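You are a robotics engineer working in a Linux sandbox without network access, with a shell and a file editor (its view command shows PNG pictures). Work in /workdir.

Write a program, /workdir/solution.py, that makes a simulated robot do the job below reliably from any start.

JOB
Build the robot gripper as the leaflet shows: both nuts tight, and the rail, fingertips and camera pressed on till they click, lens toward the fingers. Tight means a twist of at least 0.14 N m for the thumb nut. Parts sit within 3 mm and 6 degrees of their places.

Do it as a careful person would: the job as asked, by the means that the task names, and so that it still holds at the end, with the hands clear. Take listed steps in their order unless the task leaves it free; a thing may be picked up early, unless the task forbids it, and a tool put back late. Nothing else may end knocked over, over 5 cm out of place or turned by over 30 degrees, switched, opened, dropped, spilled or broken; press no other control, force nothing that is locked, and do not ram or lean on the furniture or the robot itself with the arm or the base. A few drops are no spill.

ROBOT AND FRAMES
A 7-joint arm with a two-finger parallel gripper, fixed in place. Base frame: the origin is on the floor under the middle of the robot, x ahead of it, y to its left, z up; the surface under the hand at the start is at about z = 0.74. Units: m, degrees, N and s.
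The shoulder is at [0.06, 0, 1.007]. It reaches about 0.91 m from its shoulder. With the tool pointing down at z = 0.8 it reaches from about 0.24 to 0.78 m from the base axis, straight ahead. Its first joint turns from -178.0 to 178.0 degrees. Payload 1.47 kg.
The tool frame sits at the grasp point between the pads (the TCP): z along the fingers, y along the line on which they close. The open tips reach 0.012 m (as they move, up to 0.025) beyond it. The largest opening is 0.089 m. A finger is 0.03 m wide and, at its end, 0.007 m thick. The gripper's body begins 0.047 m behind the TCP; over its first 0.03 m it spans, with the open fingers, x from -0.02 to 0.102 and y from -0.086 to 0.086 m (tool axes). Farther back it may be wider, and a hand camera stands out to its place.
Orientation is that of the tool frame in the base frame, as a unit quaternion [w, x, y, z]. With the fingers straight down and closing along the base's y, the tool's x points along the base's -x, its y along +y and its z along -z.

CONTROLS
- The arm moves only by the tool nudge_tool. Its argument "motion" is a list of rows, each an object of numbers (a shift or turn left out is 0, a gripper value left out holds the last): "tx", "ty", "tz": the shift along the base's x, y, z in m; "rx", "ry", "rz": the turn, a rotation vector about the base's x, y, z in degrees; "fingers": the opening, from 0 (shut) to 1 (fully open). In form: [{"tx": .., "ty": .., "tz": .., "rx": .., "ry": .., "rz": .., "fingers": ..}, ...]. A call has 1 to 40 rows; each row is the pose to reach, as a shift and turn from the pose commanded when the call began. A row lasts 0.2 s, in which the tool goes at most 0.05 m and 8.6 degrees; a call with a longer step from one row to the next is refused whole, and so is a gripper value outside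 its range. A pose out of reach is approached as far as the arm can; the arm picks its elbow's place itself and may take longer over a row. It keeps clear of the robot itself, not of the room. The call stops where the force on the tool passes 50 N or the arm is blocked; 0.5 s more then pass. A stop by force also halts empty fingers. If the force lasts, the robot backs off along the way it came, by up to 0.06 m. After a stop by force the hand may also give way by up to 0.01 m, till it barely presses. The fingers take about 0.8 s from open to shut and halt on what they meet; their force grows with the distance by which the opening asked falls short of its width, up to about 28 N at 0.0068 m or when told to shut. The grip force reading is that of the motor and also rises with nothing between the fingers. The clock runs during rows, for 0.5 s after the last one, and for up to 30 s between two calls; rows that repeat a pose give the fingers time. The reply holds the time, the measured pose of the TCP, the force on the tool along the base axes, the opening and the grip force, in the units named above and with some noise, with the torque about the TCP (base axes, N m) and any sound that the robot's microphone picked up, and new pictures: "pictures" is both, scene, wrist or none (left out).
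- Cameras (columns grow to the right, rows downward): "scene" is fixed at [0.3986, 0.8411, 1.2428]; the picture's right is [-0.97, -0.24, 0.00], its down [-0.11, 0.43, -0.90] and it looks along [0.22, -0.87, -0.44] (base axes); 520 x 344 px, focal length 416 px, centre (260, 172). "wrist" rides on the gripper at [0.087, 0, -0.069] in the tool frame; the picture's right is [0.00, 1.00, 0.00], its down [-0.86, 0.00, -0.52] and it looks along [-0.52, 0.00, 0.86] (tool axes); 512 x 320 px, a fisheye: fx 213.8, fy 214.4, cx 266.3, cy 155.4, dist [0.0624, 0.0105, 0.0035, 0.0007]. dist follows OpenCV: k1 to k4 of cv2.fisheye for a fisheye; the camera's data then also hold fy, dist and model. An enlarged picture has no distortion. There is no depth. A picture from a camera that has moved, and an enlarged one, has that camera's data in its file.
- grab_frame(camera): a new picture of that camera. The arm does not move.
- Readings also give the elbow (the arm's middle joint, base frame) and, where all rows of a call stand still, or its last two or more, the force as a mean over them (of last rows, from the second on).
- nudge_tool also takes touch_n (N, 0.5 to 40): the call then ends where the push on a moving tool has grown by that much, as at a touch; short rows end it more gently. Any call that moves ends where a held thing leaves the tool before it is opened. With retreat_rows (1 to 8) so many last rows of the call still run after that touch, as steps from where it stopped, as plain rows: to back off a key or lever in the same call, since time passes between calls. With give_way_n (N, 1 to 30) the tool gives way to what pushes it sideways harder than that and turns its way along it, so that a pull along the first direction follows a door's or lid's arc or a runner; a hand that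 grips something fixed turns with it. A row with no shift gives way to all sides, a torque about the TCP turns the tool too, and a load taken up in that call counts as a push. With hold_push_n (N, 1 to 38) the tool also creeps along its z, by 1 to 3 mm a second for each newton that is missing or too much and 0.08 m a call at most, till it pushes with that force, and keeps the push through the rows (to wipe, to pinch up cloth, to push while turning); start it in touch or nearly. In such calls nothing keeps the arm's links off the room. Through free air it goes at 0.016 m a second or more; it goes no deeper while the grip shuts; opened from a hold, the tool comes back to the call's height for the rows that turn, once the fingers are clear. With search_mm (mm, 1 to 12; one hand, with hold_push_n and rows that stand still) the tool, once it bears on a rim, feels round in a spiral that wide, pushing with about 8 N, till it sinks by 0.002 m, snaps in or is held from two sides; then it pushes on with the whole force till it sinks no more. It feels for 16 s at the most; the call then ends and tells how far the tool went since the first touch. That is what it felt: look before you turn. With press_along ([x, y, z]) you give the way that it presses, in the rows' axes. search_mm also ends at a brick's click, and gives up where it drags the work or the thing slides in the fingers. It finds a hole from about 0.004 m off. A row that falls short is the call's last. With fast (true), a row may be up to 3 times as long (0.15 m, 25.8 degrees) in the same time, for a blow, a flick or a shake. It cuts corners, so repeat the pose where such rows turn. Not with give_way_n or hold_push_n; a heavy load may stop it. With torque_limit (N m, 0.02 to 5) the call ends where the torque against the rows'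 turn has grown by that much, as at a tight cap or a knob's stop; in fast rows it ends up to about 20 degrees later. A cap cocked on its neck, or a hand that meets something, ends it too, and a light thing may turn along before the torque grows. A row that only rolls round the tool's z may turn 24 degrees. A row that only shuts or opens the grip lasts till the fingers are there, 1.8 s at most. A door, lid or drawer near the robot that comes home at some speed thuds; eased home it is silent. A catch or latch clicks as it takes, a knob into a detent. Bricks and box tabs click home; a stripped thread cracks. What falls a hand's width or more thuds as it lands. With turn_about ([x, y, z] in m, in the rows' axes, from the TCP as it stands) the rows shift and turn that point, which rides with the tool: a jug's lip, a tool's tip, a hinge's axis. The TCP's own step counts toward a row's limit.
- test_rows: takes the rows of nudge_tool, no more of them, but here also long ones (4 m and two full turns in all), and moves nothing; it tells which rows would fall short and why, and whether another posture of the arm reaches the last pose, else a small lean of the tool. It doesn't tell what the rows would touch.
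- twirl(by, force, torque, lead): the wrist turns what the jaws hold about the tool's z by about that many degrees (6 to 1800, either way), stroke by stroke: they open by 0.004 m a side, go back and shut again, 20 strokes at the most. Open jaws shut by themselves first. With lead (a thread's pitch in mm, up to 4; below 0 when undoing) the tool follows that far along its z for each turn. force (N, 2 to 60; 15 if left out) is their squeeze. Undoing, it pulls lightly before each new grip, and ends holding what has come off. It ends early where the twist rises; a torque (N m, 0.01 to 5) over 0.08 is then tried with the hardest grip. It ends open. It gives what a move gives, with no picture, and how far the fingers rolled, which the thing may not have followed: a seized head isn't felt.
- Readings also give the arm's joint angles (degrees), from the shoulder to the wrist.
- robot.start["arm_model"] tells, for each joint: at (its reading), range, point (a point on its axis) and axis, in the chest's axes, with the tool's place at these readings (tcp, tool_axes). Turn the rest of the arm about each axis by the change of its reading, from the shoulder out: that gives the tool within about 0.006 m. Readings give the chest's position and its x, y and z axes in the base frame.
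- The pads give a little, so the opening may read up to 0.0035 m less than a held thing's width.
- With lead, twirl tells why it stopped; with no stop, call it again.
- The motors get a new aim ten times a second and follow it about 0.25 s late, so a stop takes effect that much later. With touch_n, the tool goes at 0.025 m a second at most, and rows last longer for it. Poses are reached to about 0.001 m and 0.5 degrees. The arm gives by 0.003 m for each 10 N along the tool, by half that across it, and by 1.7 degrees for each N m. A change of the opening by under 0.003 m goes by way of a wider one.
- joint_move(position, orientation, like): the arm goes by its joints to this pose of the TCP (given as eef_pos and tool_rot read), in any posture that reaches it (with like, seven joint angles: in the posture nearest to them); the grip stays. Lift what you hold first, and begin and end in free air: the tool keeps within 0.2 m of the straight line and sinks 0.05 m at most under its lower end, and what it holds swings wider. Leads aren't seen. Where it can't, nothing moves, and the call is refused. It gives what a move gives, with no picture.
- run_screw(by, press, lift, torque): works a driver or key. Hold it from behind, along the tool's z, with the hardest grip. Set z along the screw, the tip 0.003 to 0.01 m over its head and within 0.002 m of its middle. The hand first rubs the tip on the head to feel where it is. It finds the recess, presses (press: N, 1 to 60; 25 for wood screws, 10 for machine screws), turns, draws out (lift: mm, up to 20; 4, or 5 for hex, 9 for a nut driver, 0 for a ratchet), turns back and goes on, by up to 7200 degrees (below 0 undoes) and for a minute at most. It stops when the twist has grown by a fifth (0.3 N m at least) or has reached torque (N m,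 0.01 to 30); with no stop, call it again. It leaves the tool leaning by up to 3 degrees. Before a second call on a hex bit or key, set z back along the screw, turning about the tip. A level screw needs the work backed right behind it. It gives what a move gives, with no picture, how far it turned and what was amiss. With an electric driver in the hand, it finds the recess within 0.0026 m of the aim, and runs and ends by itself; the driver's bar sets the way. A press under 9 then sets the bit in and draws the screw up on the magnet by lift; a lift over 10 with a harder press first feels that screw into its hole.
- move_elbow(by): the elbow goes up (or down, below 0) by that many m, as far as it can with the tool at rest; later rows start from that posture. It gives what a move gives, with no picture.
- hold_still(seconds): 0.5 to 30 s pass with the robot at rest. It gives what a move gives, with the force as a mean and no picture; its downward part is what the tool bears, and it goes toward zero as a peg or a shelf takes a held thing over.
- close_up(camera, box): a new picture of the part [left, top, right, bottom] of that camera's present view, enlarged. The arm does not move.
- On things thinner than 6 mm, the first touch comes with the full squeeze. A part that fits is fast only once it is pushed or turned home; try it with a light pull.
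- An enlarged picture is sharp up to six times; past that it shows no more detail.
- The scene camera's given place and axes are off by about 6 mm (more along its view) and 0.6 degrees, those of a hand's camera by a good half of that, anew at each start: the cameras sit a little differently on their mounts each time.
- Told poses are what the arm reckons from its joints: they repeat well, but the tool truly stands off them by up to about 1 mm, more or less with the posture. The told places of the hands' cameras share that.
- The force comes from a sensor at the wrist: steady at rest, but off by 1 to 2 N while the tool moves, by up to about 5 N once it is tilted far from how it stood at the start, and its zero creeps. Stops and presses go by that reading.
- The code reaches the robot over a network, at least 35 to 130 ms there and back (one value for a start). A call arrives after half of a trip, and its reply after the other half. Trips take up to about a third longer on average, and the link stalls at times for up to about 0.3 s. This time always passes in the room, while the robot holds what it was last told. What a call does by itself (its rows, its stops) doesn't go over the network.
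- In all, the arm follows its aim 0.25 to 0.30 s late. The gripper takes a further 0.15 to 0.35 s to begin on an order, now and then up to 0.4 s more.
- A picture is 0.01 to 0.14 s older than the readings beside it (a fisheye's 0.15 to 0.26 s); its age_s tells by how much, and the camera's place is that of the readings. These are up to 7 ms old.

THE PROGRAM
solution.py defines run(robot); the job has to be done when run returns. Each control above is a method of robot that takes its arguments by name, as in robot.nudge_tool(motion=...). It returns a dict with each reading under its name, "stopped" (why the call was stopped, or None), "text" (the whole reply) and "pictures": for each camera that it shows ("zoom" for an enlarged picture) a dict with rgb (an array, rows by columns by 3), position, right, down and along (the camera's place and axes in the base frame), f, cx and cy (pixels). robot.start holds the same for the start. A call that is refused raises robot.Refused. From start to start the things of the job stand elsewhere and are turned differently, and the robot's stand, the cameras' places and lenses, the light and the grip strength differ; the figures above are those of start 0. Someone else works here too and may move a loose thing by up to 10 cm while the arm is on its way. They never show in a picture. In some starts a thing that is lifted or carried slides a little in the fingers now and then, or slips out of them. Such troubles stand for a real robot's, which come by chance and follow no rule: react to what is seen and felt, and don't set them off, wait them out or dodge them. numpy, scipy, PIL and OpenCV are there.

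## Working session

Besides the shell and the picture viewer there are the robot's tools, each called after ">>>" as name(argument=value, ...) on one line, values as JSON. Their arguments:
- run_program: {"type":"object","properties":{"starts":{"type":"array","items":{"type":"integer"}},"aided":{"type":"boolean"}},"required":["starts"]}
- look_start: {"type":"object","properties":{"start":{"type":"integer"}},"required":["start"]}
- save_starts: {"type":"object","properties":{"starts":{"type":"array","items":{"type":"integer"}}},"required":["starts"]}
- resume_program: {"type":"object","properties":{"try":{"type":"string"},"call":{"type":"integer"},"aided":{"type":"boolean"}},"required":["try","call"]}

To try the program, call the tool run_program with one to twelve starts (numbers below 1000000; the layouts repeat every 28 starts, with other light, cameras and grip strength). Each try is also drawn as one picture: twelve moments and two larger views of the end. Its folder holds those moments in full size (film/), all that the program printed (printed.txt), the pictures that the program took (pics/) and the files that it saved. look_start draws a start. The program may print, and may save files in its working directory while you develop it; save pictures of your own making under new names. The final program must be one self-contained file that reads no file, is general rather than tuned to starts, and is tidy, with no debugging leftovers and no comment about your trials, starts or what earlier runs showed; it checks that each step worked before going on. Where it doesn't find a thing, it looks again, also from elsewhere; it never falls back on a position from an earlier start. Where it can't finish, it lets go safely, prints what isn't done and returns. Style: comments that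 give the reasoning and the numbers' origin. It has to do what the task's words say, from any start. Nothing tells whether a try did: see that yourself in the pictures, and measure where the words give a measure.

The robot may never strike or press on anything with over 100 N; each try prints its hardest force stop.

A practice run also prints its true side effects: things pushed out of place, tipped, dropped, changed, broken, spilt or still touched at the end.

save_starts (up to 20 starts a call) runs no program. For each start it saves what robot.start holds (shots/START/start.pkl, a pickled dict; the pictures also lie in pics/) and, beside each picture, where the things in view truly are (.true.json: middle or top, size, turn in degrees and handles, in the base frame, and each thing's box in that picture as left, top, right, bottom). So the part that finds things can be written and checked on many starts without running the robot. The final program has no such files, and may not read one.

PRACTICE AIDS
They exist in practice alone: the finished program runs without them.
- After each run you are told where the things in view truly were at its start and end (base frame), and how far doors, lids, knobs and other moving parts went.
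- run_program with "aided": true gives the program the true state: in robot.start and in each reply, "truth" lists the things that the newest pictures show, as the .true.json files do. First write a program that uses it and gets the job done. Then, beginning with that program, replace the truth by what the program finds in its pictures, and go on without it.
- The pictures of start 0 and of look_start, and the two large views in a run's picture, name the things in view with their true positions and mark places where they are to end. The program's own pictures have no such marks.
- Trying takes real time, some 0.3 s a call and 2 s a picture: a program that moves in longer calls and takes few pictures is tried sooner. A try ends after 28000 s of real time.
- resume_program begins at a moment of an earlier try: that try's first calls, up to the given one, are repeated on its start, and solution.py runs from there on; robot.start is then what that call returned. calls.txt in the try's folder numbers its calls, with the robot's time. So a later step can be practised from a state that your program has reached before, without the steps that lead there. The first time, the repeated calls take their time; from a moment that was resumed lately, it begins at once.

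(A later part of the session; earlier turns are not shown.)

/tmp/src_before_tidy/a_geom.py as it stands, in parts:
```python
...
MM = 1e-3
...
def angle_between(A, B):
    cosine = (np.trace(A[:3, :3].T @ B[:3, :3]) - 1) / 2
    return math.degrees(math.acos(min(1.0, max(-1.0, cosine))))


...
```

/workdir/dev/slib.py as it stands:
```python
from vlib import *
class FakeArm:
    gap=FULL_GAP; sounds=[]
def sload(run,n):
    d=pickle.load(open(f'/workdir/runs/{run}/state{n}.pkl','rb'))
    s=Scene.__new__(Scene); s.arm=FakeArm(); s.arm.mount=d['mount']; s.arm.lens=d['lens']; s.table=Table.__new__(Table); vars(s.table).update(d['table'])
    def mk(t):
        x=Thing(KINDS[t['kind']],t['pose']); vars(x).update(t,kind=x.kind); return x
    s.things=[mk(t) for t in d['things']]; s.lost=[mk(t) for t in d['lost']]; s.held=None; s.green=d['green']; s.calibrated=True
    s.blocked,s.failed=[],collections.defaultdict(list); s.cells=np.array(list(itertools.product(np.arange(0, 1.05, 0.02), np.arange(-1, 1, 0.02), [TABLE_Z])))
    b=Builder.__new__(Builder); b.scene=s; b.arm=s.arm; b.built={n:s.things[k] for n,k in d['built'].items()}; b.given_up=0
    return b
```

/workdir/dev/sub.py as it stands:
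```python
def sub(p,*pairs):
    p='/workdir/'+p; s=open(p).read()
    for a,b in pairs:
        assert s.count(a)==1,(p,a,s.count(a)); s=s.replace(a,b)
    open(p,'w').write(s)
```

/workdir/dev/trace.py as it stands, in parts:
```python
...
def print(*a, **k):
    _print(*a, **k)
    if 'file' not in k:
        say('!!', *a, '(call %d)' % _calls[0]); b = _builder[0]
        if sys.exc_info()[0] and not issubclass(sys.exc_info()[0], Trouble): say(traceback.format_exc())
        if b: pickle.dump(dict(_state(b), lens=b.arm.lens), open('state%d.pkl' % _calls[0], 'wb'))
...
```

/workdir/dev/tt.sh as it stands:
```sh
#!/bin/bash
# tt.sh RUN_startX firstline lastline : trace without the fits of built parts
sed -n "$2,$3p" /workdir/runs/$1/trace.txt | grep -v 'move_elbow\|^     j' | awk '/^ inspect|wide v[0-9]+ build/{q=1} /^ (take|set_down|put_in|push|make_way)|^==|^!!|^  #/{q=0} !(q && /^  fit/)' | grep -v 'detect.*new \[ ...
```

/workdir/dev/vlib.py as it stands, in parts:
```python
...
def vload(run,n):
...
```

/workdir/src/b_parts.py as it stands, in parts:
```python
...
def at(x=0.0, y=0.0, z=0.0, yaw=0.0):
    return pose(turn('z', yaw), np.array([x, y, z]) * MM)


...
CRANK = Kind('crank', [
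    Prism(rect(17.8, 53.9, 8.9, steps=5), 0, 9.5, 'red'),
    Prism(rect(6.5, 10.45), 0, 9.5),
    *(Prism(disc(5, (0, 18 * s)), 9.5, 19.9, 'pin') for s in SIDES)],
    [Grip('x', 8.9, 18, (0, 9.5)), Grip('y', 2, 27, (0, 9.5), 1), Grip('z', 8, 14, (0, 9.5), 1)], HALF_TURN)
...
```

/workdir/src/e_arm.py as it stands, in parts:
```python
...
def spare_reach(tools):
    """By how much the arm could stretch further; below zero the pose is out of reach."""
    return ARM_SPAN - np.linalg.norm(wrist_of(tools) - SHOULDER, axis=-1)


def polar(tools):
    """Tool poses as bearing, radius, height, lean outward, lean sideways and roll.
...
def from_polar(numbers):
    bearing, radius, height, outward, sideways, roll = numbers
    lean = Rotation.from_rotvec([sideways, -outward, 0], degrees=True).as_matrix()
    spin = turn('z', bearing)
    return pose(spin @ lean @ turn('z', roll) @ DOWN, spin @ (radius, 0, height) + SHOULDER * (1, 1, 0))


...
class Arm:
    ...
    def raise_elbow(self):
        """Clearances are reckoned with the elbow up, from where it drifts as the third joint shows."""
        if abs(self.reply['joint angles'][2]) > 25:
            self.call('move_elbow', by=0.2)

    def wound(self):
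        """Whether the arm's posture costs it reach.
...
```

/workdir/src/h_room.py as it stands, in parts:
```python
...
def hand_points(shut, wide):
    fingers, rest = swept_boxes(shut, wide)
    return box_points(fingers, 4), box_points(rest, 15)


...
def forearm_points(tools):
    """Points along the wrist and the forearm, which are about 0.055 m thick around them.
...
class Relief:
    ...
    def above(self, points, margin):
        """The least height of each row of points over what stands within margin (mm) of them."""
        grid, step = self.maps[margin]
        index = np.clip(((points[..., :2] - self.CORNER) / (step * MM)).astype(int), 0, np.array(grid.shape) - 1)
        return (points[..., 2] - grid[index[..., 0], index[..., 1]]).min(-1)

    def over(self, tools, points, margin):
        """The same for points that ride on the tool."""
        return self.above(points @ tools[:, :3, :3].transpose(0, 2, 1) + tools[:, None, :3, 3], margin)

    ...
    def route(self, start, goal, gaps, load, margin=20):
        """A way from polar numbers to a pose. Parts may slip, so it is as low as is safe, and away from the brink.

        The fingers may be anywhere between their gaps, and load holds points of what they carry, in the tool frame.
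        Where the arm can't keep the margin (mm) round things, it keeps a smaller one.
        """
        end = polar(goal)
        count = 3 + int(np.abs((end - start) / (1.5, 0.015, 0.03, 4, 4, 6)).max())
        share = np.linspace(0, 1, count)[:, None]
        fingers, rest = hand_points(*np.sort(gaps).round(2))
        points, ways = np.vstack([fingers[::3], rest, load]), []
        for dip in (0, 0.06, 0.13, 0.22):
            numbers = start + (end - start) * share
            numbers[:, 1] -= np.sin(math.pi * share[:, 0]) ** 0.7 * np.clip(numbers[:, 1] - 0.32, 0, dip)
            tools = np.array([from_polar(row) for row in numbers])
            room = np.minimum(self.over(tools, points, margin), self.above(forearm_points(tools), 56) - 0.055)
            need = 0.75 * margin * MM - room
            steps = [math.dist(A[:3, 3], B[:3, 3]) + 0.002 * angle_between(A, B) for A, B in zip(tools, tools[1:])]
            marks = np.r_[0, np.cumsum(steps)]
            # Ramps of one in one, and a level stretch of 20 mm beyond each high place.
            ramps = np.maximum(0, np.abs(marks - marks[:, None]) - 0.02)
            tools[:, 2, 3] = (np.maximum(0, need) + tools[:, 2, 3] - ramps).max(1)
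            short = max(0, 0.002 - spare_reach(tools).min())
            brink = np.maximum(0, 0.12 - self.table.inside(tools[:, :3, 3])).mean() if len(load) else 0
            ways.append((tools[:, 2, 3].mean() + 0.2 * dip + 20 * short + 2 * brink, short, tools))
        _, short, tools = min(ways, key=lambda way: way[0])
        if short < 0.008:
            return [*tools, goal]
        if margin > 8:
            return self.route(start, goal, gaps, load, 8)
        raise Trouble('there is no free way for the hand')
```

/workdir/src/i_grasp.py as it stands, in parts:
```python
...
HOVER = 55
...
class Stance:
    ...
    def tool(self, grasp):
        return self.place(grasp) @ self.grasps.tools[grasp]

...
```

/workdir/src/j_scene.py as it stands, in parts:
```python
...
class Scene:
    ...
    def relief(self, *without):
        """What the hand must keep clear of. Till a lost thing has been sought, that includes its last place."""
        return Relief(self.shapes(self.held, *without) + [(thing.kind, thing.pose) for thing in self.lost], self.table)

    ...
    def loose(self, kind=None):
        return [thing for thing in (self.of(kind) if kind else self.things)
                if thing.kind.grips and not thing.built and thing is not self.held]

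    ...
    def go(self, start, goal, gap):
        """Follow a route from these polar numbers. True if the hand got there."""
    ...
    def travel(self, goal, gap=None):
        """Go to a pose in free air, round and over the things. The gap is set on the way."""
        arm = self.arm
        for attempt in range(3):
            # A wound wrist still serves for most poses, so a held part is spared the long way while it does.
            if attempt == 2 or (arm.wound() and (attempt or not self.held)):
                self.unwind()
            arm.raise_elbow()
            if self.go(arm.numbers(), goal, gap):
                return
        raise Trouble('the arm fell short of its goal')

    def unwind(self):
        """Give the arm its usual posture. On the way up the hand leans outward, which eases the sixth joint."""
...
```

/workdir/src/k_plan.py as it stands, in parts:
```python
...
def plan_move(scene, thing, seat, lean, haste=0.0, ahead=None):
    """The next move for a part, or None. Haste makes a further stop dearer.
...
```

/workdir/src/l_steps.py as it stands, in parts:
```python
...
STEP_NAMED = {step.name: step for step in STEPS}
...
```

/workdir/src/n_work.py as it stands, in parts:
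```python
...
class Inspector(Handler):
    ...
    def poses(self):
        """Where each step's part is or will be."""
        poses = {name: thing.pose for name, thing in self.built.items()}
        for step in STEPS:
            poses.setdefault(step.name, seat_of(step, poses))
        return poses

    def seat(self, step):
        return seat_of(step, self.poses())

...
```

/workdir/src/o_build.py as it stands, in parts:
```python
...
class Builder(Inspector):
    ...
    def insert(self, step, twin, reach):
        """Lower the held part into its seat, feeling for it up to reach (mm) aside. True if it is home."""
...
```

```bash
cd /workdir && cat src/i_grasp.py src/l_steps.py
```

```text
# ---------------------------------------------------------------------------
# Grasps: which hold serves both where a part lies and where it is to go
# ---------------------------------------------------------------------------

# The fingers stand this much wider than a part while they go round it.
PLAY = 0.009
# Leaning further than this, the wrist would come down to the things on the table.
MOST_LEAN = 56
# From this far back along the fingers (mm) the camera sees a part past the fingertips.
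HOVER = 55


def struck(boxes, points, places):
    """For each of the places, whether the boxes (mm), shifted there, hold any of the points."""
    hit = np.zeros(len(places), bool)
    for low, high in np.moveaxis(np.array(boxes) * MM, -1, 1) if len(places) else ():
        near = points[((points > low + places.min(0)) & (points < high + places.max(0))).all(1)] - places[:, None]
        hit |= ((near > low) & (near < high)).all(-1).any(-1)
    return hit


class Grasps:
    """All the ways to hold a kind.

    Each has the tool's pose in the part's frame, the width held, the pads' overlap, how far aside of the upright
    part's weight they hold, and a cost.
    """

    def __init__(self, kind):
        rows = [row for grip in kind.grips for row in self.of_grip(kind, grip)]
        self.tools, self.widths, self.overlaps, self.levers, self.costs = map(np.concatenate, zip(*rows))

    @staticmethod
    def of_grip(kind, grip):
        width, face = round(grip.size[1], 4), grip.size[0] * grip.size[2]
        share = (np.arange(14) + 0.5) / 14 - 0.5
        patch = np.array([(u * grip.size[0], 0, v * grip.size[2]) for u in share for v in share])
        depth, side = np.array(list(itertools.product([*range(5, 12), *range(12, 38, 2)], (0, 6, -6, 12, -12)))).T * MM
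        # The hand keeps 1 to 2 mm from the part, but for the pads' faces, which are meant to touch.
        fingers, rest = swept_boxes(width + 3.5 * MM, min(width + PLAY, FULL_GAP))
        boxes = [np.add(box, ((-1.2, 1.2), (-1, 1), (0, 2))) for box in fingers + rest]
        points = apply(inverse(grip.frame), kind.points)
        for angle, flip in itertools.product(range(0, 360, 5), (0, 180)):
            rot = turn('y', angle) @ turn('z', flip)
            x, _, z = (patch @ rot).T
            tip = depth - np.abs(rot[:, 2]) @ (grip.size * (0.5, 0, 0.5))
            # A pad is 29 mm wide and 42 mm long, and its corners are round.
            ahead = tip[:, None] - 0.8 * MM - z
            aside = 14.5 * MM - np.abs(x - side[:, None])
            held = (ahead > 0) & (ahead < 42 * MM) & (aside > 0) & (ahead + aside > 2.5 * MM)
            area = held.mean(1) * face
            keep = np.flatnonzero(area > min(18e-6, 0.4 * face))
            places = np.c_[side, 0 * side, tip - tip_reach(width)][keep]
            tools = np.tile(grip.frame @ pose(rot), (len(keep), 1, 1))
            tools[:, :3, 3] += places @ (grip.frame[:3, :3] @ rot).T
            free = ~struck(boxes, points @ rot, places)
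            middle = apply(grip.frame, held @ patch / np.maximum(1, held.sum(1))[:, None])
            lever = middle - kind.weight_at
            cost = grip.cost + 2.5 * (1 - np.minimum(1, area / min(face, 300e-6))) ** 2
            cost += 8 * np.linalg.norm(lever, axis=1) + 40 * np.abs(side) + 5 * depth
            columns = (14.5 * MM + x.max() - np.abs(side), np.linalg.norm(lever[:, :2], axis=1), cost)
            yield tools[free], np.full(free.sum(), width), *(column[keep][free] for column in columns)


grasps_of = functools.cache(Grasps)


def lean_of(tools):
    return np.degrees(np.arccos(np.clip(-tools[..., 2, 2], -1, 1)))


def strain(tools):
    """What these poses cost the arm; infinite where it can't take them, or can't hover behind them."""
    _, radius, _, _, _, roll = np.moveaxis(polar(tools), -1, 0)
    lean, reach = lean_of(tools), np.minimum(spare_reach(tools), spare_reach(tools @ at(z=-HOVER)) + 0.002)
    tucked = np.linalg.norm((wrist_of(tools) - SHOULDER)[..., :2], axis=-1)
    cost = (lean / 25) ** 2 + 0.02 * lean + (roll / 130) ** 4 + (roll / 250) ** 2
    cost += 40 * np.maximum(0, 0.03 - reach) + 15 * np.maximum(0, 0.22 - tucked)
    # In line with the forearm or bent up from it, the hand could turn the wrist over.
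    way = toward_elbow(wrist_of(tools))
    under = unit(way[..., 2:] * way - UP)
    bend = np.hypot(np.maximum(0, (tools[:, :3, 2] * under).sum(1)), (tools[:, :3, 2] * np.cross(way, under)).sum(1))
    cost += 10 * np.maximum(0, 0.4 - bend)
    # The last joint turns 175 degrees either way; a sideways lean uses some of that.
    possible = (reach > 0.006) & (tucked > 0.13) & (radius > 0.2) & (np.abs(roll) < 168 - 0.5 * lean)
    return np.where(possible, cost, np.inf)


def upright_ways(kind, places, lean):
    """For each place of a part and each grasp: whether the hand leans no further, nor sideways by 37 degrees."""
    ups = places[:, 2, :3] @ grasps_of(kind).tools[:, :3, :3]
    return ((np.abs(ups[..., 1]) < 0.6) & (ups[..., 2] <= 1e-3 - math.cos(math.radians(lean)))).T


def lying_ways(kind, rest):
    """The cost of each grasp of a part that lies on an empty table, wherever that is."""
    grasps = grasps_of(kind)
    costs = np.full(len(grasps.costs), np.inf)
    for place in rest @ np.array(kind.twins):
        for width in np.unique(grasps.widths):
            index = np.flatnonzero(upright_ways(kind, place[None], MOST_LEAN)[0] & (grasps.widths == width))
            tools = place @ grasps.tools[index]
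            fingers, body = (box_points(boxes, 200) @ tools[:, 2, :3].T + tools[:, 2, 3]
                             for boxes in swept_boxes(width, min(width + PLAY, FULL_GAP)))
            free = (fingers.min(0) > 1.3 * MM) & (body.min(0) > 7 * MM)
            costs[index[free]] = np.minimum(costs[index[free]], (lean_of(tools[free]) / 25) ** 2)
    return costs


lying_ways_of = functools.cache(lambda kind: [lying_ways(kind, rest) for rest in kind.rests])


class Stance:
    """What each grasp costs with the part in a given pose. Clearance is tested only when asked for."""

    def __init__(self, kind, T, relief, lean=MOST_LEAN, only=None, skews=(0,)):
        self.grasps, self.relief = grasps_of(kind), relief
        # A skewed grasp comes at the part turned about the vertical; the closing pads swing it round.
        middle = apply(T, kind.centre)
        self.places = np.array([twisted(T @ twin, np.radians([0, 0, 0, 0, 0, skew]), middle)
                                for skew in skews for twin in kind.twins])
        self.skews = np.repeat(np.abs(skews), len(kind.twins))
        self.play = PLAY + 2 * kind.radius * np.sin(np.radians(self.skews))
        ways = upright_ways(kind, self.places, lean)
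        place, grasp = np.nonzero(ways if only is None else ways & only)
        self.costs = np.full(ways.shape, np.inf)
        tools = self.places[place] @ self.grasps.tools[grasp]
        # A first, cheap test: the fingertips' corners must be above the table.
        tips = np.array([tip_reach(width) for width in np.unique(self.grasps.widths)])
        tips = tips[np.searchsorted(np.unique(self.grasps.widths), self.grasps.widths[grasp])]
        lowest = tools[:, 2, 3] + tips * tools[:, 2, 2] - 0.016 * np.abs(tools[:, 2, 0]) - self.floor(T, kind)
        keep = (lowest > 1.2 * MM) & (self.grasps.widths[grasp] + self.play[place] < FULL_GAP + 0.004)
        # A skew takes each face aside, and it must not miss its pad.
        keep &= self.grasps.widths[grasp] * np.radians(0.75 * self.skews[place]) < self.grasps.overlaps[grasp]
        if keep.any():
            self.costs[place[keep], grasp[keep]] = strain(tools[keep]) + 0.1 * self.skews[place[keep]]
        self.tested = np.zeros(len(self.grasps.costs), bool)
        self.level = min(self.floor(T, kind) - TABLE_Z, 0.002)

    @staticmethod
    def floor(T, kind):
        return apply(T, kind.corners)[:, 2].min()

    def place(self, grasp):
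        return self.places[self.costs[:, grasp].argmin()]

    def tool(self, grasp):
        return self.place(grasp) @ self.grasps.tools[grasp]

    def opening(self, grasp):
        return min(FULL_GAP, self.grasps.widths[grasp] + self.play[self.costs[:, grasp].argmin()])

    def test(self, index):
        """Test the hand's clearance in these grasps, at the part and where it hovers before it."""
        index = index[~self.tested[index]]
        self.tested[index] = True
        place, grasp = np.nonzero(np.isfinite(self.costs[:, index]))
        grasp = index[grasp]
        openings = np.c_[self.grasps.widths[grasp], np.minimum(FULL_GAP, self.grasps.widths[grasp] + self.play[place])]
        for pair in np.unique(openings, axis=0):
            alike_rows = np.flatnonzero((openings == pair).all(1))
            for rows in np.array_split(alike_rows, 1 + len(alike_rows) // 300):
                tools = self.places[place[rows]] @ self.grasps.tools[grasp[rows]]
                # The relief's table is the nominal one; the part's own underside tells the true height.
                tools[:, 2, 3] -= self.level * (self.level < 0.002)
                spare = np.minimum(self.relief.spare(tools, *pair), self.relief.spare(tools @ at(z=-HOVER - 3), *pair))
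                self.costs[place[rows], grasp[rows]] += np.where(spare > 0.9 * MM, 0, np.inf)


def best_grasps(stances, extra=0.0, limit=math.inf):
    """The cheapest grasp under the limit that serves in all the stances, and its cost; both as lists of one or none."""
    base = stances[0].grasps.costs + extra
    for batch in itertools.count(1):
        total = base + sum(stance.costs.min(0) for stance in stances)
        order = np.flatnonzero(total < limit)
        order = order[np.argsort(total[order])]
        tested = np.logical_and.reduce([stance.tested[order] for stance in stances])
        if tested[:1].all():
            return order[:1], total[order[:1]]
        for stance in stances:
            stance.test(order[~tested][:min(20 * batch, 300)])


# ---------------------------------------------------------------------------
# The leaflet's steps
# ---------------------------------------------------------------------------

# Each part has its seat on a host (mm) and goes in by depth (mm); the hand may lean so far (degrees) there.
Step = collections.namedtuple('Step', 'name kind host seat depth lean')
# A link joins one of the crank's pins to a slider's. With the slider at x = 61 mm they are 46 mm apart, like its holes.
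CRANK_PIN, SLIDER_PIN = np.array([0, 18, 10]) * MM, np.array([-16, 8, 10]) * MM
STEPS = [
    Step('housing', HOUSING, 'foot', at(z=16), 16, 10),
    Step('first nut', NUT, 'foot', at(62, 0, 22), 10, 0),
    Step('second nut', NUT, 'foot', at(-62, 0, 22), 10, 0),
    Step('servo', SERVO, 'housing', at(z=6), 30, 10),
    Step('rail', RAIL, 'servo', at(z=30), 10, 10),
    Step('crank', CRANK, 'servo', at(z=40), 14, 10),
    Step('first slider', SLIDER, 'rail', at(60.7, 0, 10), 6, 10),
    Step('second slider', SLIDER, 'rail', at(-60.7, 0, 10, 180), 6, 10),
    Step('first link', LINK, 'first slider', None, 11, 10),
    Step('second link', LINK, 'second slider', None, 11, 10),
    Step('first finger', FINGER, 'first slider', at(10, 0, 10), 18, 50),
    Step('second finger', FINGER, 'second slider', at(10, 0, 10), 18, 50),
    Step('first fingertip', FINGERTIP, 'first finger', at(-13, 0, 66), 18, 10),
    Step('second fingertip', FINGERTIP, 'second finger', at(-13, 0, 66), 18, 10),
    Step('post', POST, 'housing', at(0, 44, 6), 18, 50),
    Step('camera', CAMERA, 'post', at(0, 14, 82), 12, 10)]
STEP_NAMED = {step.name: step for step in STEPS}
CLICKING = (RAIL, FINGERTIP, CAMERA)
# Under the camera's weight the post leans outward till its socket holds it: by 0.65 mm of play in 18 mm of depth.
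POST_SAG = at(z=9) @ pose(turn('x', -2.1)) @ at(z=-9)

# How a seated part can be off its seat, with 0.3 to 0.6 mm of clearance: along x and y (mm), tilted, turned (degrees).
SLACK = {FOOT: (0.3, 0.3, 0.01, 0.15), HOUSING: (0.3, 0.3, 0.01, 0.2), NUT: (0.3, 0.3, 0.1, 0.01),
         SERVO: (0.3, 0.3, 0.2, 0.7), RAIL: (0.4, 0.4, 0.02, 0.7), CRANK: (0.3, 0.3, 0.05, 2),
         SLIDER: (1.5, 0.4, 0.05, 0.7), LINK: (0.7, 0.5, 0.1, 1), FINGER: (0.5, 0.3, 0.8, 1),
         FINGERTIP: (0.5, 0.5, 0.7, 1.5), POST: (0.2, 0.2, 1, 1), CAMERA: (0.7, 0.7, 1, 1.5)}


def link_pins(step, poses):
    """The two pins for a link: of the crank's two, the one on the same side as the slider's."""
    slider = apply(poses[step.host], SLIDER_PIN)
    crank = apply(poses['crank'], [CRANK_PIN * (1, s, 1) for s in SIDES])
    return min(crank, key=lambda pin: math.dist(pin, slider)), slider


def hosts_of(name):
    """The names of the parts that a step's part sits on."""
    step = STEP_NAMED.get(name)
    return [step.host, *['crank'] * (step.kind is LINK)] if step else []


def bearers_of(name):
    """The name itself and those of all the parts beneath it."""
    return {name}.union(*map(bearers_of, hosts_of(name)))


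def seat_of(step, poses):
    """Where a step's part belongs, given the poses of the parts before it by their steps' names."""
    if step.kind is LINK:
        a, b = link_pins(step, poses)
        return pose(turn('z', heading(b - a)), (a + b) / 2)
    return poses[step.host] @ step.seat
```

```bash
cd /workdir/dev && python - <<'E'
from sub import sub
sub('src/j_scene.py',("""            # A wound wrist still serves for most poses, so a held part is spared the long way while it does.
            if attempt == 2 or (arm.wound() and (attempt or not self.held)):
                self.unwind()
            arm.raise_elbow()
            if self.go(arm.numbers(), goal, gap):
                return
""","""            # A move by the joints is mostly refused with a part in the hand, and a wound wrist serves for most poses.
            # So an empty hand is unwound, also if it arrives that way, and a full one only if it can't go on.
            if attempt == 2 or (arm.wound() and (attempt or not self.held)):
                self.unwind()
            arm.raise_elbow()
            if self.go(arm.numbers(), goal, gap) and (attempt or self.held or not arm.wound()):
                return
"""))
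E
cat > /tmp/t2.py <<'E'
import sys; sys.path.insert(0,'/workdir/dev')
from slib import *
b=sload('023_start86',127); s=b.scene
th=s.loose(CRANK)[0]
step=STEP_NAMED['crank']
m=plan_move(s,th,b.seat(step),step.lean,0)
v=vload('023_start86',41)
goal=m.tool@at(z=-HOVER)
print(polar(goal).round(3), polar(v.tool).round(3), spare_reach(goal), spare_reach(m.tool))
R=s.relief()
start=polar(v.tool); end=polar(goal); gaps=(0.055,m.opening)
count = 3 + int(np.abs((end - start) / (1.5, 0.015, 0.03, 4, 4, 6)).max())
share = np.linspace(0, 1, count)[:, None]
fingers, rest = hand_points(*np.sort(gaps).round(2))
points=np.vstack([fingers[::3], rest])
np.set_printoptions(linewidth=200,precision=0,suppress=True)
for margin in (20,8):
  for dip in (0,0.06,0.13):
    numbers = start + (end - start) * share
    numbers[:, 1] -= np.sin(math.pi * share[:, 0]) ** 0.7 * np.clip(numbers[:, 1] - 0.32, 0, dip)
    tools = np.array([from_polar(row) for row in numbers])
    print(margin,dip,'over',R.over(tools,points,margin)/MM,'\n fore',(R.above(forearm_points(tools), 56) - 0.055)/MM,'\n reach',spare_reach(tools)/MM)
for t in s.things: print(t.kind.name,(t.middle/MM))
E
python /tmp/t2.py
```

```text
[ 38.76   0.73   0.82   3.39  -3.67 -47.23] [10.83  0.56  0.85  0.    0.   76.58] 0.0093313732766237 0.008785017996794653
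20 0 over [   12.    11.     9.    16.    14.    13.    11.    10.    10.     9.    73.    71.    70.    69.    67.    66.    64.    63.    53.    41.    40. -1100. -1161.] 
 fore [229. 228. 226. 225. 224. 229. 228. 226. 225. 223. 222. 220. 286. 284. 283. 281. 280. 278. 271. 259. 257. 256. 255.] 
 reach [160. 153. 146. 140. 133. 126. 119. 113. 106.  99.  92.  85.  78.  72.  65.  58.  51.  44.  37.  30.  23.  16.   9.]
20 0.06 over [   12.    11.    10.     9.     7.    13.    12.    11.    10.     9.     7.     6.     6.    47.    67.    66.    64.    63.    62.    61.    40.    39. -1161.] 
 fore [229. 228. 226. 225. 224. 230. 229. 228. 226. 225. 224. 222. 266. 284. 283. 281. 280. 278. 276. 275. 257. 256. 255.] 
 reach [160. 168. 171. 171. 171. 170. 168. 165. 161. 157. 151. 145. 137. 129. 120. 111. 100.  88.  76.  62.  48.  32.   9.]
20 0.13 over [   12.    11.    10.     9.    15.    14.    13.    12.    29.    28.    51.    50.    49.    48.    47.    66.    64.    63.    62.    61.    52.    39. -1161.] 
 fore [229. 228. 226. 233. 232. 230. 275. 274. 272. 271. 269. 268. 266. 265. 263. 261. 280. 278. 276. 275. 273. 256. 255.] 
 reach [160. 186. 199. 209. 216. 221. 224. 226. 226. 224. 220. 214. 206. 197. 185. 172. 157. 140. 121. 100.  76.  49.   9.]
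8 0 over [   26.    18.    17.    16.    14.    13.    11.    12.    34.    74.    73.    71.    70.    69.    67.    66.    64.    63.    62.    42.    41.    39. -1139.] 
 fore [229. 228. 226. 225. 224. 229. 228. 226. 225. 223. 222. 220. 286. 284. 283. 281. 280. 278. 271. 259. 257. 256. 255.] 
 reach [160. 153. 146. 140. 133. 126. 119. 113. 106.  99.  92.  85.  78.  72.  65.  58.  51.  44.  37.  30.  23.  16.   9.]
8 0.06 over [   26.    11.    10.     9.    15.    13.    12.    11.    10.     9.     7.     7.    49.    69.    67.    66.    64.    63.    62.    61.    50.    39. -1139.] 
 fore [229. 228. 226. 225. 224. 230. 229. 228. 226. 225. 224. 222. 266. 284. 283. 281. 280. 278. 276. 275. 257. 256. 255.] 
 reach [160. 168. 171. 171. 171. 170. 168. 165. 161. 157. 151. 145. 137. 129. 120. 111. 100.  88.  76.  62.  48.  32.   9.]
8 0.13 over [   26.    11.    10.    16.    15.    14.    55.    54.    53.    53.    52.    50.    49.    69.    67.    66.    64.    63.    62.    61.    60.    39. -1139.] 
 fore [229. 228. 226. 233. 232. 230. 275. 274. 272. 271. 269. 268. 266. 265. 263. 261. 280. 278. 276. 275. 273. 256. 255.] 
 reach [160. 186. 199. 209. 216. 221. 224. 226. 226. 224. 220. 214. 206. 197. 185. 172. 157. 140. 121. 100.  76.  49.   9.]
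leaflet [866.  -7. 872.]
leaflet [865.  -5. 872.]
foot [607. 104. 755.]
rack [732. -45. 748.]
housing [622. 104. 774.]
rail [607. 104. 800.]
link [723. 175. 744.]
finger [466. 143. 750.]
link [ 582. -254.  744.]
post [ 738. -120.  791.]
finger [ 462. -124.  750.]
crank [628. 455. 750.]
fingertip [ 463. -184.  756.]
slider [ 636. -202.  754.]
fingertip [ 735. -214.  756.]
slider [581. -78. 754.]
nut [604.  42. 769.]
camera [387.  61. 755.]
nut [609. 166. 769.]
servo [607. 104. 789.]
```

```bash
cd /workdir/dev && python - <<'E'
from sub import sub
sub('src/h_room.py',("""        The fingers may be anywhere between their gaps, and load holds points of what they carry, in the tool frame.
""","""        The fingers go from one of the gaps to the other, and load holds points of what they carry, in the tool frame.
"""),("""        fingers, rest = hand_points(*np.sort(gaps).round(2))
        points, ways = np.vstack([fingers[::3], rest, load]), []
""","""        hands = [hand_points(*pair) for pair in np.round([np.sort(gaps), [gaps[1]] * 2], 2)]
        hands, ways = [np.vstack([fingers[::3], rest, load]) for fingers, rest in hands], []
"""),("""            room = np.minimum(self.over(tools, points, margin), self.above(forearm_points(tools), 56) - 0.055)
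            need = 0.75 * margin * MM - room
            steps = [math.dist(A[:3, 3], B[:3, 3]) + 0.002 * angle_between(A, B) for A, B in zip(tools, tools[1:])]
            marks = np.r_[0, np.cumsum(steps)]
""","""            steps = [math.dist(A[:3, 3], B[:3, 3]) + 0.002 * angle_between(A, B) for A, B in zip(tools, tools[1:])]
            marks = np.r_[0, np.cumsum(steps)]
            # The fingers need up to 1.6 s, which is 0.35 m of the way.
            room = np.where(marks < 0.35, *(self.over(tools, points, margin) for points in hands))
            need = 0.75 * margin * MM - np.minimum(room, self.above(forearm_points(tools), 56) - 0.055)
"""))
E
cat >> /tmp/t2.py <<'E'
p=R.route(start,goal,gaps,np.zeros((0,3))); print(len(p),[round(T[2,3],3) for T in p])
E
python /tmp/t2.py | tail -1; cd ..;  for s in 90 104 100; do echo "--- $s"; grep -n '^!!' runs/023_start$s/trace.txt; done
```

```text
24 [np.float64(0.852), np.float64(0.851), np.float64(0.85), np.float64(0.848), np.float64(0.847), np.float64(0.846), np.float64(0.844), np.float64(0.843), np.float64(0.842), np.float64(0.841), np.float64(0.839), np.float64(0.838), np.float64(0.837), np.float64(0.835), np.float64(0.834), np.float64(0.833), np.float64(0.831), np.float64(0.83), np.float64(0.829), np.float64(0.827), np.float64(0.826), np.float64(0.825), np.float64(0.823), np.float64(0.823)]
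--- 90
101:!! At the second nut: the nut left the fingers. (call 69)
149:!! At the servo: the servo left the fingers. (call 102)
170:!! At the servo: the servo left the fingers. (call 117)
404:!! At the crank: the crank is not where it was. (call 312)
477:!! At the second slider: the fingers did not close on the slider. (call 358)
491:!! At the second slider: the slider is not where it was. (call 362)
724:!! At the post: the post lies otherwise than it seemed. (call 481)
753:!! At the post: the post met something where it was to be set down. (call 491)
786:!! At the post: the post is not where it was. (call 504)
903:!! The gripper is built. (call 566)
--- 104
75:!! At the housing: the housing does not go in. (call 52)
213:!! At the servo: the servo is not where it was. (call 129)
781:!! At the post: as the post is held, the hand has no room at its seat. (call 439)
814:!! At the post: the post is not where it was. (call 449)
954:!! The gripper is built. (call 506)
--- 100
490:!! At the first fingertip: the fingers did not close on the fingertip. (call 245)
531:!! At the first fingertip: the fingertip is not where it was. (call 250)
698:!! The gripper is built. (call 334)
```

```bash
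cd /workdir && W=170 dev/tt.sh 023_start90 715 800; echo; W=170 dev/tt.sh 023_start104 25 76
```

```text
 #477 t1358 1r d[0 0 0] f0.30 -> went[-0.1 -0.1 -0.1] z918.0 F[-0.4 -0.5 0.2] gap26.9
 #478 t1359 3r d[1 0.6 34.9] -> went[1.1 1 34.7] z952.7 F[-0.6 -0.1 -0.1] gap26.9
 inspect second fingertip
 wide v161 build: share 0.85 n851 d[-0.4 -0.7 -0.3] r[0 0 0.1]
== post try 0 (call 479) cpu 201
 take post cost7.8 w16 lean20 tcp[0 -5.45 50.47]
 #480 t1364 13r d[401 24.6 -106.7] f0.28 -> went[401.6 24.4 -107.4] z845.3 F[-0.2 -0.5 0.4] gap24.8
 wide v162 post: share 0.89 n54 d[-3.2 0 0.2] r[0.3 7 -0.4]
!! At the post: the post lies otherwise than it seemed. (call 481)
 inspect all
 #482 t1368 12r d[-346.8 -53.8 136.1] f1.00 -> went[-347.7 -53.7 137.1] z982.4 F[-0.3 -0.3 0.4] gap88.4
 wide v163 build: share 0.88 n1301 d[0 0.7 0.3] r[0 0 0]
== post try 1 (call 483) cpu 203
 take post cost8.2 w16 lean18 tcp[0 -6.75 49.97]
 #484 t1372 12r d[345.1 52.3 -134.1] f0.28 -> went[346.1 52.4 -134.5] z847.9 F[-0.4 -0.3 0] gap24.8
 wide v164 post: share 0.87 n53 d[-0.5 0.5 -0] r[0.1 0.3 -0]
 #486 t1376 14r d[11.9 11.3 -52.2] touch_n=4 -> went[11.2 11 -52.2] z795.7 F[-0.4 -0.4 -0.2] gap24.8
 #487 t1377 1r d[0 0 0] f0.00 -> went[-0.1 0.1 0.1] z795.8 F[-0.1 -0.3 0] gap16.0
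 #488 t1378 5r d[-0.2 0 14.3] touch_n=15 -> went[0.1 0 14.1] z809.9 F[-0.6 -0.3 -0.1] gap16.0
 set_down 
 #489 t1383 17r d[-353.2 -105.7 3.8] -> went[-353.4 -105 3.6] z813.5 F[-0.5 -0.4 -0.2] gap16.0
 fit v165 post: share 0.78 n66 d[0.3 0.1 -0.1] r[0 0.6 0.2]
 wide v165 post: share 0.83 n70 d[1.4 0 -1.8] r[0.1 0.1 0.2]
 #491 t1385 12r d[0 -0.6 -23.1] touch_n=3 -> went[0.2 -1 -8.3] z805.2 F[-0.4 -0.6 0.3] gap16.0 STOP row 6: touch
!! At the post: the post met something where it was to be set down. (call 491)
 put_aside 
 set_down 
 #493 t1390 17r d[12.4 -96.3 35.7] -> went[12 -96.1 35.6] z840.8 F[-0.3 -0.4 -0.1] gap16.0
 fit v166 post: share 0.80 n67 d[0.2 0.1 0.1] r[0 -0.5 -0]
 wide v166 post: share 0.99 n100 d[3.9 0 5.6] r[0 6.1 0]
 #495 t1398 39r d[-1.2 -0.8 -43.1] touch_n=3 -> went[-0.8 -0.9 -43] z797.8 F[-0.4 -0.7 -0.2] gap16.0
 #496 t1400 31r d[0 0 -18] touch_n=2 -> went[0.2 0 -3.1] z794.7 F[-0.2 -0.4 0.1] gap16.0 STOP row 7: touch
 #497 t1401 1r d[0 0 0] f0.28 -> went[0 0 0] z794.7 F[-0.5 -0.5 -0.1] gap24.8
 #498 t1403 3r d[3.1 1.6 34.8] -> went[2.7 1.5 35] z829.7 F[-0.3 -0.5 -0.1] gap25.2
 inspect all
 #500 t1406 9r d[-18.1 138.6 152.6] f1.00 -> went[-18.4 138.7 152.5] z982.0 F[-0.1 -0.3 0] gap88.8
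 wide v167 build: share 0.91 n1348 d[0 -0.4 -0.2] r[0 0 0]
== post try 2 (call 501) cpu 206
 take post cost-0.4 w16 lean20 tcp[0 9.01 90.49]
 #503 t1412 9r d[61.7 -113.4 -109.5] f0.28 -> went[61.6 -113.4 -109] z872.8 F[-0.4 -0.6 -0.1] gap24.8
 wide v168 post: share 0.24 n34 d[2.5 0.6 0] r[0 0 0.3]
!! At the post: the post is not where it was. (call 504)
 #506 t1415 8r d[-114.5 -69.5 105.1] f1.00 -> went[-114.5 -69.6 104.6] z977.5 F[-0.5 -0.4 0] gap88.4
 detect(1 scans): new ['post r0.40 z747 up[0 -1 0.2]']; missing []
 #508 t1418 12r d[83.2 89.7 -130.5] f1.00 -> went[83.1 90.3 -130.7] z846.8 F[-0.1 -0.3 0.1] gap88.4
 #510 t1422 12r d[38.1 -31.7 0.2] f1.00 -> went[38.1 -32 0.8] z847.6 F[-0.3 -0.3 0.2] gap88.4
 #512 t1426 21r d[-69.7 -6.6 -0] f1.00 -> went[-69.5 -6.9 -0.8] z846.8 F[-0.4 -0.7 -0.1] gap88.4
 #514 t1434 32r d[38.1 -31.5 0.2] f1.00 -> went[37.9 -31.2 0.9] z847.7 F[-0.5 -0.6 -0.1] gap88.4
 examine post reach 0.04 v170-173: share 0.91 at [408.53 205.58 746.95] up [0 -0.99 0.17] flat
 inspect all
 #517 t1447 21r d[-36.8 162.7 134.4] f1.00 -> went[-36.9 162.9 134.4] z982.1 F[0.1 -0.6 -0.1] gap88.4
 wide v174 build: share 0.91 n1348 d[-0.2 0.2 -0] r[0 0 -0]

 wide v12 housing: share 0.95 n323 d[0 0 0.1] r[0.1 0 0.1]
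 fit v12 foot: share 0.91 n71 d[0 0 -0] r[0 0 -0]
 #26 t53 1r d[-0.1 -3.2 -0] -> went[1.1 -3.3 -0.1] z829.5 F[0 0.3 -0.5] gap46.8
 wide v13 foot: share 0.88 n64 d[2 -0.2 -0.4] r[0 0 0]
 fit v13 housing: share 0.95 n325 d[0 0 -0] r[0 0 -0]
 wide v13 housing: share 0.95 n323 d[0 0 -0.1] r[0 0 -0]
 fit v13 foot: share 0.91 n64 d[0.6 0 0] r[0 0 0]
 #28 t54 2r d[-0.6 -2.3 -4.1] -> went[-1.3 -2.1 -4.4] z825.1 F[-0.1 0 -0.7] gap46.8
 #29 t57 20r d[0 0 -25] touch_n=4 -> went[0.5 -0.1 -6.3] z818.8 F[0.4 -0.3 -0.3] gap46.8 STOP row 8: touch
 #30 t74 3r d[0 0 0] push=9 search_mm=3 -> went[3.7 0.6 -1.1] z817.7 F[-0.7 0.7 7.7] gap46.8 {'since': [0.0031, 0.0001, -0.0007]}
 #31 t76 4r d[0 0 11.8] touch_n=20 -> went[-0.8 -0.2 9.2] z826.9 F[0.3 -0.1 -1.1] gap46.8
 #32 t76 1r d[0 0 2.6] touch_n=20 -> went[0.1 0.2 2.6] z829.5 F[-0.3 0.1 -0.4] gap46.8
 wide v14 foot: share 0.97 n61 d[-2.5 0 -0.3] r[0 0 0]
 fit v14 housing: share 0.95 n323 d[-0.2 0 -0.3] r[0 -0.2 -0.1]
 wide v14 housing: share 0.95 n322 d[0 0 -0.6] r[0.1 -0.2 -0]
 fit v14 foot: share 0.97 n62 d[0 0 0] r[0 0 -0]
 #34 t78 1r d[-3.1 2.4 -0.5] -> went[-2.9 1.8 -0.5] z829.0 F[-0.1 0 -1.2] gap46.8
 wide v15 foot: share 0.90 n70 d[3.9 0 -0.4] r[0 0 -0]
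 fit v15 housing: share 0.94 n322 d[0.2 0 -0.2] r[0 0.1 -0]
 wide v15 housing: share 0.95 n323 d[0.3 0 -0.4] r[0 0.1 0]
 fit v15 foot: share 0.90 n70 d[0 0 -0] r[0 0 -0]
 #36 t79 1r d[-0.4 -3.6 -0.2] -> went[-0.5 -3.2 -0.2] z828.8 F[-0.2 0 -0.8] gap46.8
 wide v16 foot: share 0.85 n65 d[2.6 -0.2 -0.3] r[0 0 0]
 fit v16 housing: share 0.94 n322 d[0 0 -0] r[0.1 0 0]
 wide v16 housing: share 0.94 n320 d[0 0 -0.1] r[0.1 0 0]
 fit v16 foot: share 0.83 n62 d[-0.1 0 0] r[0 0 0]
 #38 t80 2r d[-0.5 -2.3 -4] -> went[-0.8 -2.8 -4] z824.8 F[-0.2 0.2 -0.9] gap46.8
 #39 t83 21r d[0.1 0.1 -25] touch_n=4 -> went[0.1 0.4 -7.1] z817.7 F[-0.1 0.1 0.5] gap46.8 STOP row 9: touch
 #40 t100 3r d[0 0 0] push=9 search_mm=4 -> went[-1.8 -10.8 -1.3] z816.4 F[1.8 0.4 5.4] gap46.8 {'since': [-0.0023, -0.0106, -0.001]}
 #41 t102 5r d[0 0 13.3] touch_n=20 -> went[-3.7 0.1 8.6] z825.0 F[0.1 -0.1 -1.2] gap46.8
 #42 t103 2r d[0 0 3.9] touch_n=20 -> went[0.1 0.1 4] z829.0 F[-0.5 0.2 -1] gap46.8
 wide v17 foot: share 0.85 n87 d[-1.6 0.1 -0.7] r[0 0 -0.1]
 fit v17 housing: share 0.94 n322 d[0 0 -0.3] r[0.2 -0.8 -0.1]
 wide v17 housing: share 0.94 n323 d[0.2 0 -0.6] r[0.3 -0.7 -0.1]
 fit v17 foot: share 0.86 n89 d[-0.2 0 -0] r[0 0 -0]
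 #44 t104 3r d[5.8 12.5 -0.5] -> went[6.5 12.4 -0.6] z828.4 F[-0.2 0.1 -1.1] gap46.8
 wide v18 foot: share 0.88 n68 d[3.1 0.1 -0.6] r[0 0 0.1]
 fit v18 housing: share 0.94 n321 d[0.2 0 -0.1] r[0.1 0 0]
 wide v18 housing: share 0.94 n320 d[0.3 0.1 -0.3] r[0.2 0 0]
 fit v18 foot: share 0.88 n68 d[0.1 0 0] r[0 0 0]
 #46 t106 1r d[-0.4 -3 -0.1] -> went[-1 -2.9 0.5] z828.9 F[-0.3 0.3 -1.7] gap46.8
 wide v19 foot: share 0.82 n64 d[2.5 -0.2 -0.4] r[0 0 -0]
 fit v19 housing: share 0.94 n320 d[0 0 0] r[0.1 0 0]
 wide v19 housing: share 0.94 n321 d[0 0 0] r[0.1 0 0]
 fit v19 foot: share 0.83 n63 d[0 0 -0] r[0 0 0]
 #48 t107 2r d[-0.4 -2.2 -4.1] -> went[-0.4 -2.6 -3.8] z825.1 F[-0.3 0.1 -0.9] gap46.8
 #49 t110 21r d[0 0.1 -25.2] touch_n=4 -> went[0.2 0.2 -7.7] z817.4 F[-0.4 0 0.2] gap46.8 STOP row 9: touch
 #50 t121 3r d[0 0 0] push=9 search_mm=5 -> went[-7 -5.3 -0.6] z816.8 F[0.8 -2.2 6.2] gap46.8 {'since': [-0.0076, -0.0054, -0.0006]}
 #51 t123 5r d[0 0 12.6] touch_n=20 -> went[-2.3 1.7 7.5] z824.3 F[0 0.2 -1.2] gap46.8
 #52 t124 2r d[0 0 4] touch_n=20 -> went[-0.8 0.2 3.2] z827.5 F[-0.1 0.3 -1.1] gap46.8
!! At the housing: the housing does not go in. (call 52)
 put_aside 
```

```bash
cd /workdir && W=170 dev/tt.sh 023_start104 760 860
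```

```text
== post try 1 (call 428) cpu 134
 take post cost-0.4 w16 lean5 tcp[0 9.01 90.49]
 #430 t1219 9r d[43.4 -4.2 77.7] f0.28 -> went[-14.5 -1.3 61.2] z868.7 F[0.4 0.7 0.1] gap25.2 {'out of reach, approached as far as the arm can': 'row 6 (row 6: joint 5 at
 #431 t1221 7r d[0 0 191.3] -> went[-0.3 0.4 191.2] z1059.9 F[0.2 0.4 0] gap25.2
 #432 t1226 joint_move position=[0.4597273429578233, -0.014766559920263232, 1.06] orientation=[0.0, 0.9998295748262697, -0.0184613461784588, 0.0] like=[-2.115634627476534
 #433 t1228 7r d[7.2 -0.6 -174.3] f0.28 -> went[7.2 0.1 -173.8] z885.7 F[0 0.3 0] gap25.2
 wide v133 post: share 0.99 n115 d[-0.3 0.2 -0] r[-0.1 0.9 0.2]
 #435 t1231 14r d[5.1 -0.3 -54.9] touch_n=4 -> went[4.8 -0.6 -54.8] z830.9 F[0.2 0.4 0.2] gap25.2
 #436 t1233 1r d[0 0 0] f0.00 -> went[0.1 -0.1 -0.1] z830.8 F[0.2 0.3 0.3] gap16.0
 #437 t1235 7r d[-0.1 0.1 19.1] touch_n=15 -> went[0.3 0.6 19.3] z850.1 F[0.3 0.5 -0.2] gap16.0
 put_in post 
 #438 t1238 12r d[106.3 9.8 48.1] -> went[106 8.9 47.7] z897.8 F[0.2 0.4 0] gap16.0
 wide v134 build: share 0.82 n707 d[0.2 -0.1 0.2] r[0 0 -0.2]
 wide v134 post: share 0.99 n124 d[1.3 0 -0.9] r[-0.1 0.2 -0.2]
!! At the post: as the post is held, the hand has no room at its seat. (call 439)
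 put_aside 
 set_down 
 #440 t1242 12r d[-13.9 208.7 -15.6] -> went[-14.3 209.1 -15.6] z882.2 F[-0.1 0.1 0] gap16.0
 fit v135 post: share 1.00 n125 d[-0.2 0 0.1] r[0 0 -0]
 wide v135 post: share 1.00 n125 d[-0.7 0 0.5] r[0 0.1 -0]
 #442 t1248 25r d[0.3 0.1 -48.9] touch_n=3 -> went[0.6 0.1 -49.2] z833.0 F[0 0.5 -0.2] gap16.0
 #443 t1250 30r d[0 0 -17.9] touch_n=2 -> went[0.1 0.3 -2.6] z830.4 F[0.3 0.1 0.7] gap16.0 STOP row 8: touch
 #444 t1252 1r d[0 0 0] f0.28 -> went[-0.1 -0.1 0] z830.4 F[-0.1 0 -0.1] gap24.8
 #445 t1253 3r d[-0.3 0.1 35] -> went[-0.3 -0.7 35.4] z865.8 F[0 0.1 -0.1] gap24.8
 inspect all
 #446 t1256 9r d[-68.9 -200.9 116.6] f1.00 -> went[-69 -200.4 116.2] z982.0 F[-0.1 0.4 0.3] gap88.8
 wide v136 build: share 0.79 n1249 d[-0.4 0.1 0.3] r[0 0 0.1]
== post try 2 (call 447) cpu 137
 take post cost-1.5 w16 lean5 tcp[0 10.5 82.19]
 #448 t1260 9r d[74.2 203.7 -105.7] f0.28 -> went[74.4 204.2 -106] z876.0 F[0.1 0.3 0] gap24.4
 wide v137 post: share 0.16 n23 d[-0.7 -0.1 -0] r[0 0 2.8]
!! At the post: the post is not where it was. (call 449)
 #450 t1263 7r d[-126 -35.1 101.8] f1.00 -> went[-126 -35.5 102.3] z978.3 F[0 0.1 0.1] gap88.4
 detect(1 scans): new ['post r0.57 z747 up[0 -1 0.2]']; missing []
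 #452 t1266 8r d[180.5 42.7 -130.7] f1.00 -> went[180.8 42.8 -130.7] z847.6 F[0 0.2 0.1] gap88.4
 #454 t1269 14r d[-38.1 -31.7 -0] f1.00 -> went[-38.3 -31.6 -0.2] z847.4 F[-0.2 0.2 -0.2] gap88.4
 #456 t1274 21r d[6.4 69.7 0] f1.00 -> went[6.6 69.5 -0.4] z847.0 F[0 0.3 -0.1] gap88.4
 #458 t1278 14r d[-38.1 -31.6 0.1] f1.00 -> went[-38.5 -30.9 1] z848.0 F[-0.1 0.1 0.1] gap88.4
 examine post reach 0.04 v139-142: share 0.95 at [592.05 218.3 746.95] up [0 -0.99 0.17] flat
 inspect all
 #461 t1291 23r d[-58.5 -217.8 135.1] f1.00 -> went[-58.6 -218.3 135.2] z982.2 F[0.2 0.2 0] gap88.4
 wide v143 build: share 0.84 n1328 d[0.3 -0.2 -0.2] r[0 0 -0]
== post try 3 (call 462) cpu 145
 take post cost14.1 w16 lean25 tcp[0 -17.9 48.03]
 #463 t1295 10r d[114 226.4 -160.7] f0.28 -> went[114.3 226.9 -160.8] z821.4 F[-0.1 -0.3 0.2] gap24.8
 wide v144 post: share 0.99 n189 d[0 -0.1 -0] r[0 0 0.1]
 #465 t1299 14r d[-20.3 -12 -49.7] touch_n=4 -> went[-19.9 -12.3 -49.1] z772.3 F[0 0.3 0.1] gap24.8
 #466 t1300 1r d[0 0 0] f0.00 -> went[-0.1 0.1 0] z772.3 F[-0.3 0.2 0.1] gap16.0
 set_down 
 #467 t1305 19r d[-146.6 -190.3 40.5] -> went[-146.5 -190.4 40.2] z812.5 F[0 0.1 -0.2] gap16.0
 fit v145 post: share 0.99 n112 d[0.5 0 0] r[-0.1 0.1 -0]
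 wide v145 post: share 0.99 n114 d[0.5 0 0.1] r[-0.2 0.1 -0]
 #469 t1308 11r d[-0.4 0.1 -21.4] touch_n=3 -> went[-0.8 -0.3 -20.9] z791.6 F[0.3 0.3 -0.4] gap16.0
 #470 t1310 31r d[0 0.1 -18.1] touch_n=2 -> went[-0.5 0.7 -3] z788.6 F[-0.2 0.5 0.3] gap16.0 STOP row 7: touch
 #471 t1315 19r d[8.5 -0.8 1] touch_n=2 -> went[6.6 -0.6 0.3] z788.9 F[-1.1 0.6 0] gap16.0 STOP row 18: touch
 #472 t1316 11r d[0 0 -5] touch_n=2 -> went[0 0 -0.2] z788.7 F[-0.4 0.3 0.4] gap16.0 STOP row 5: touch
```

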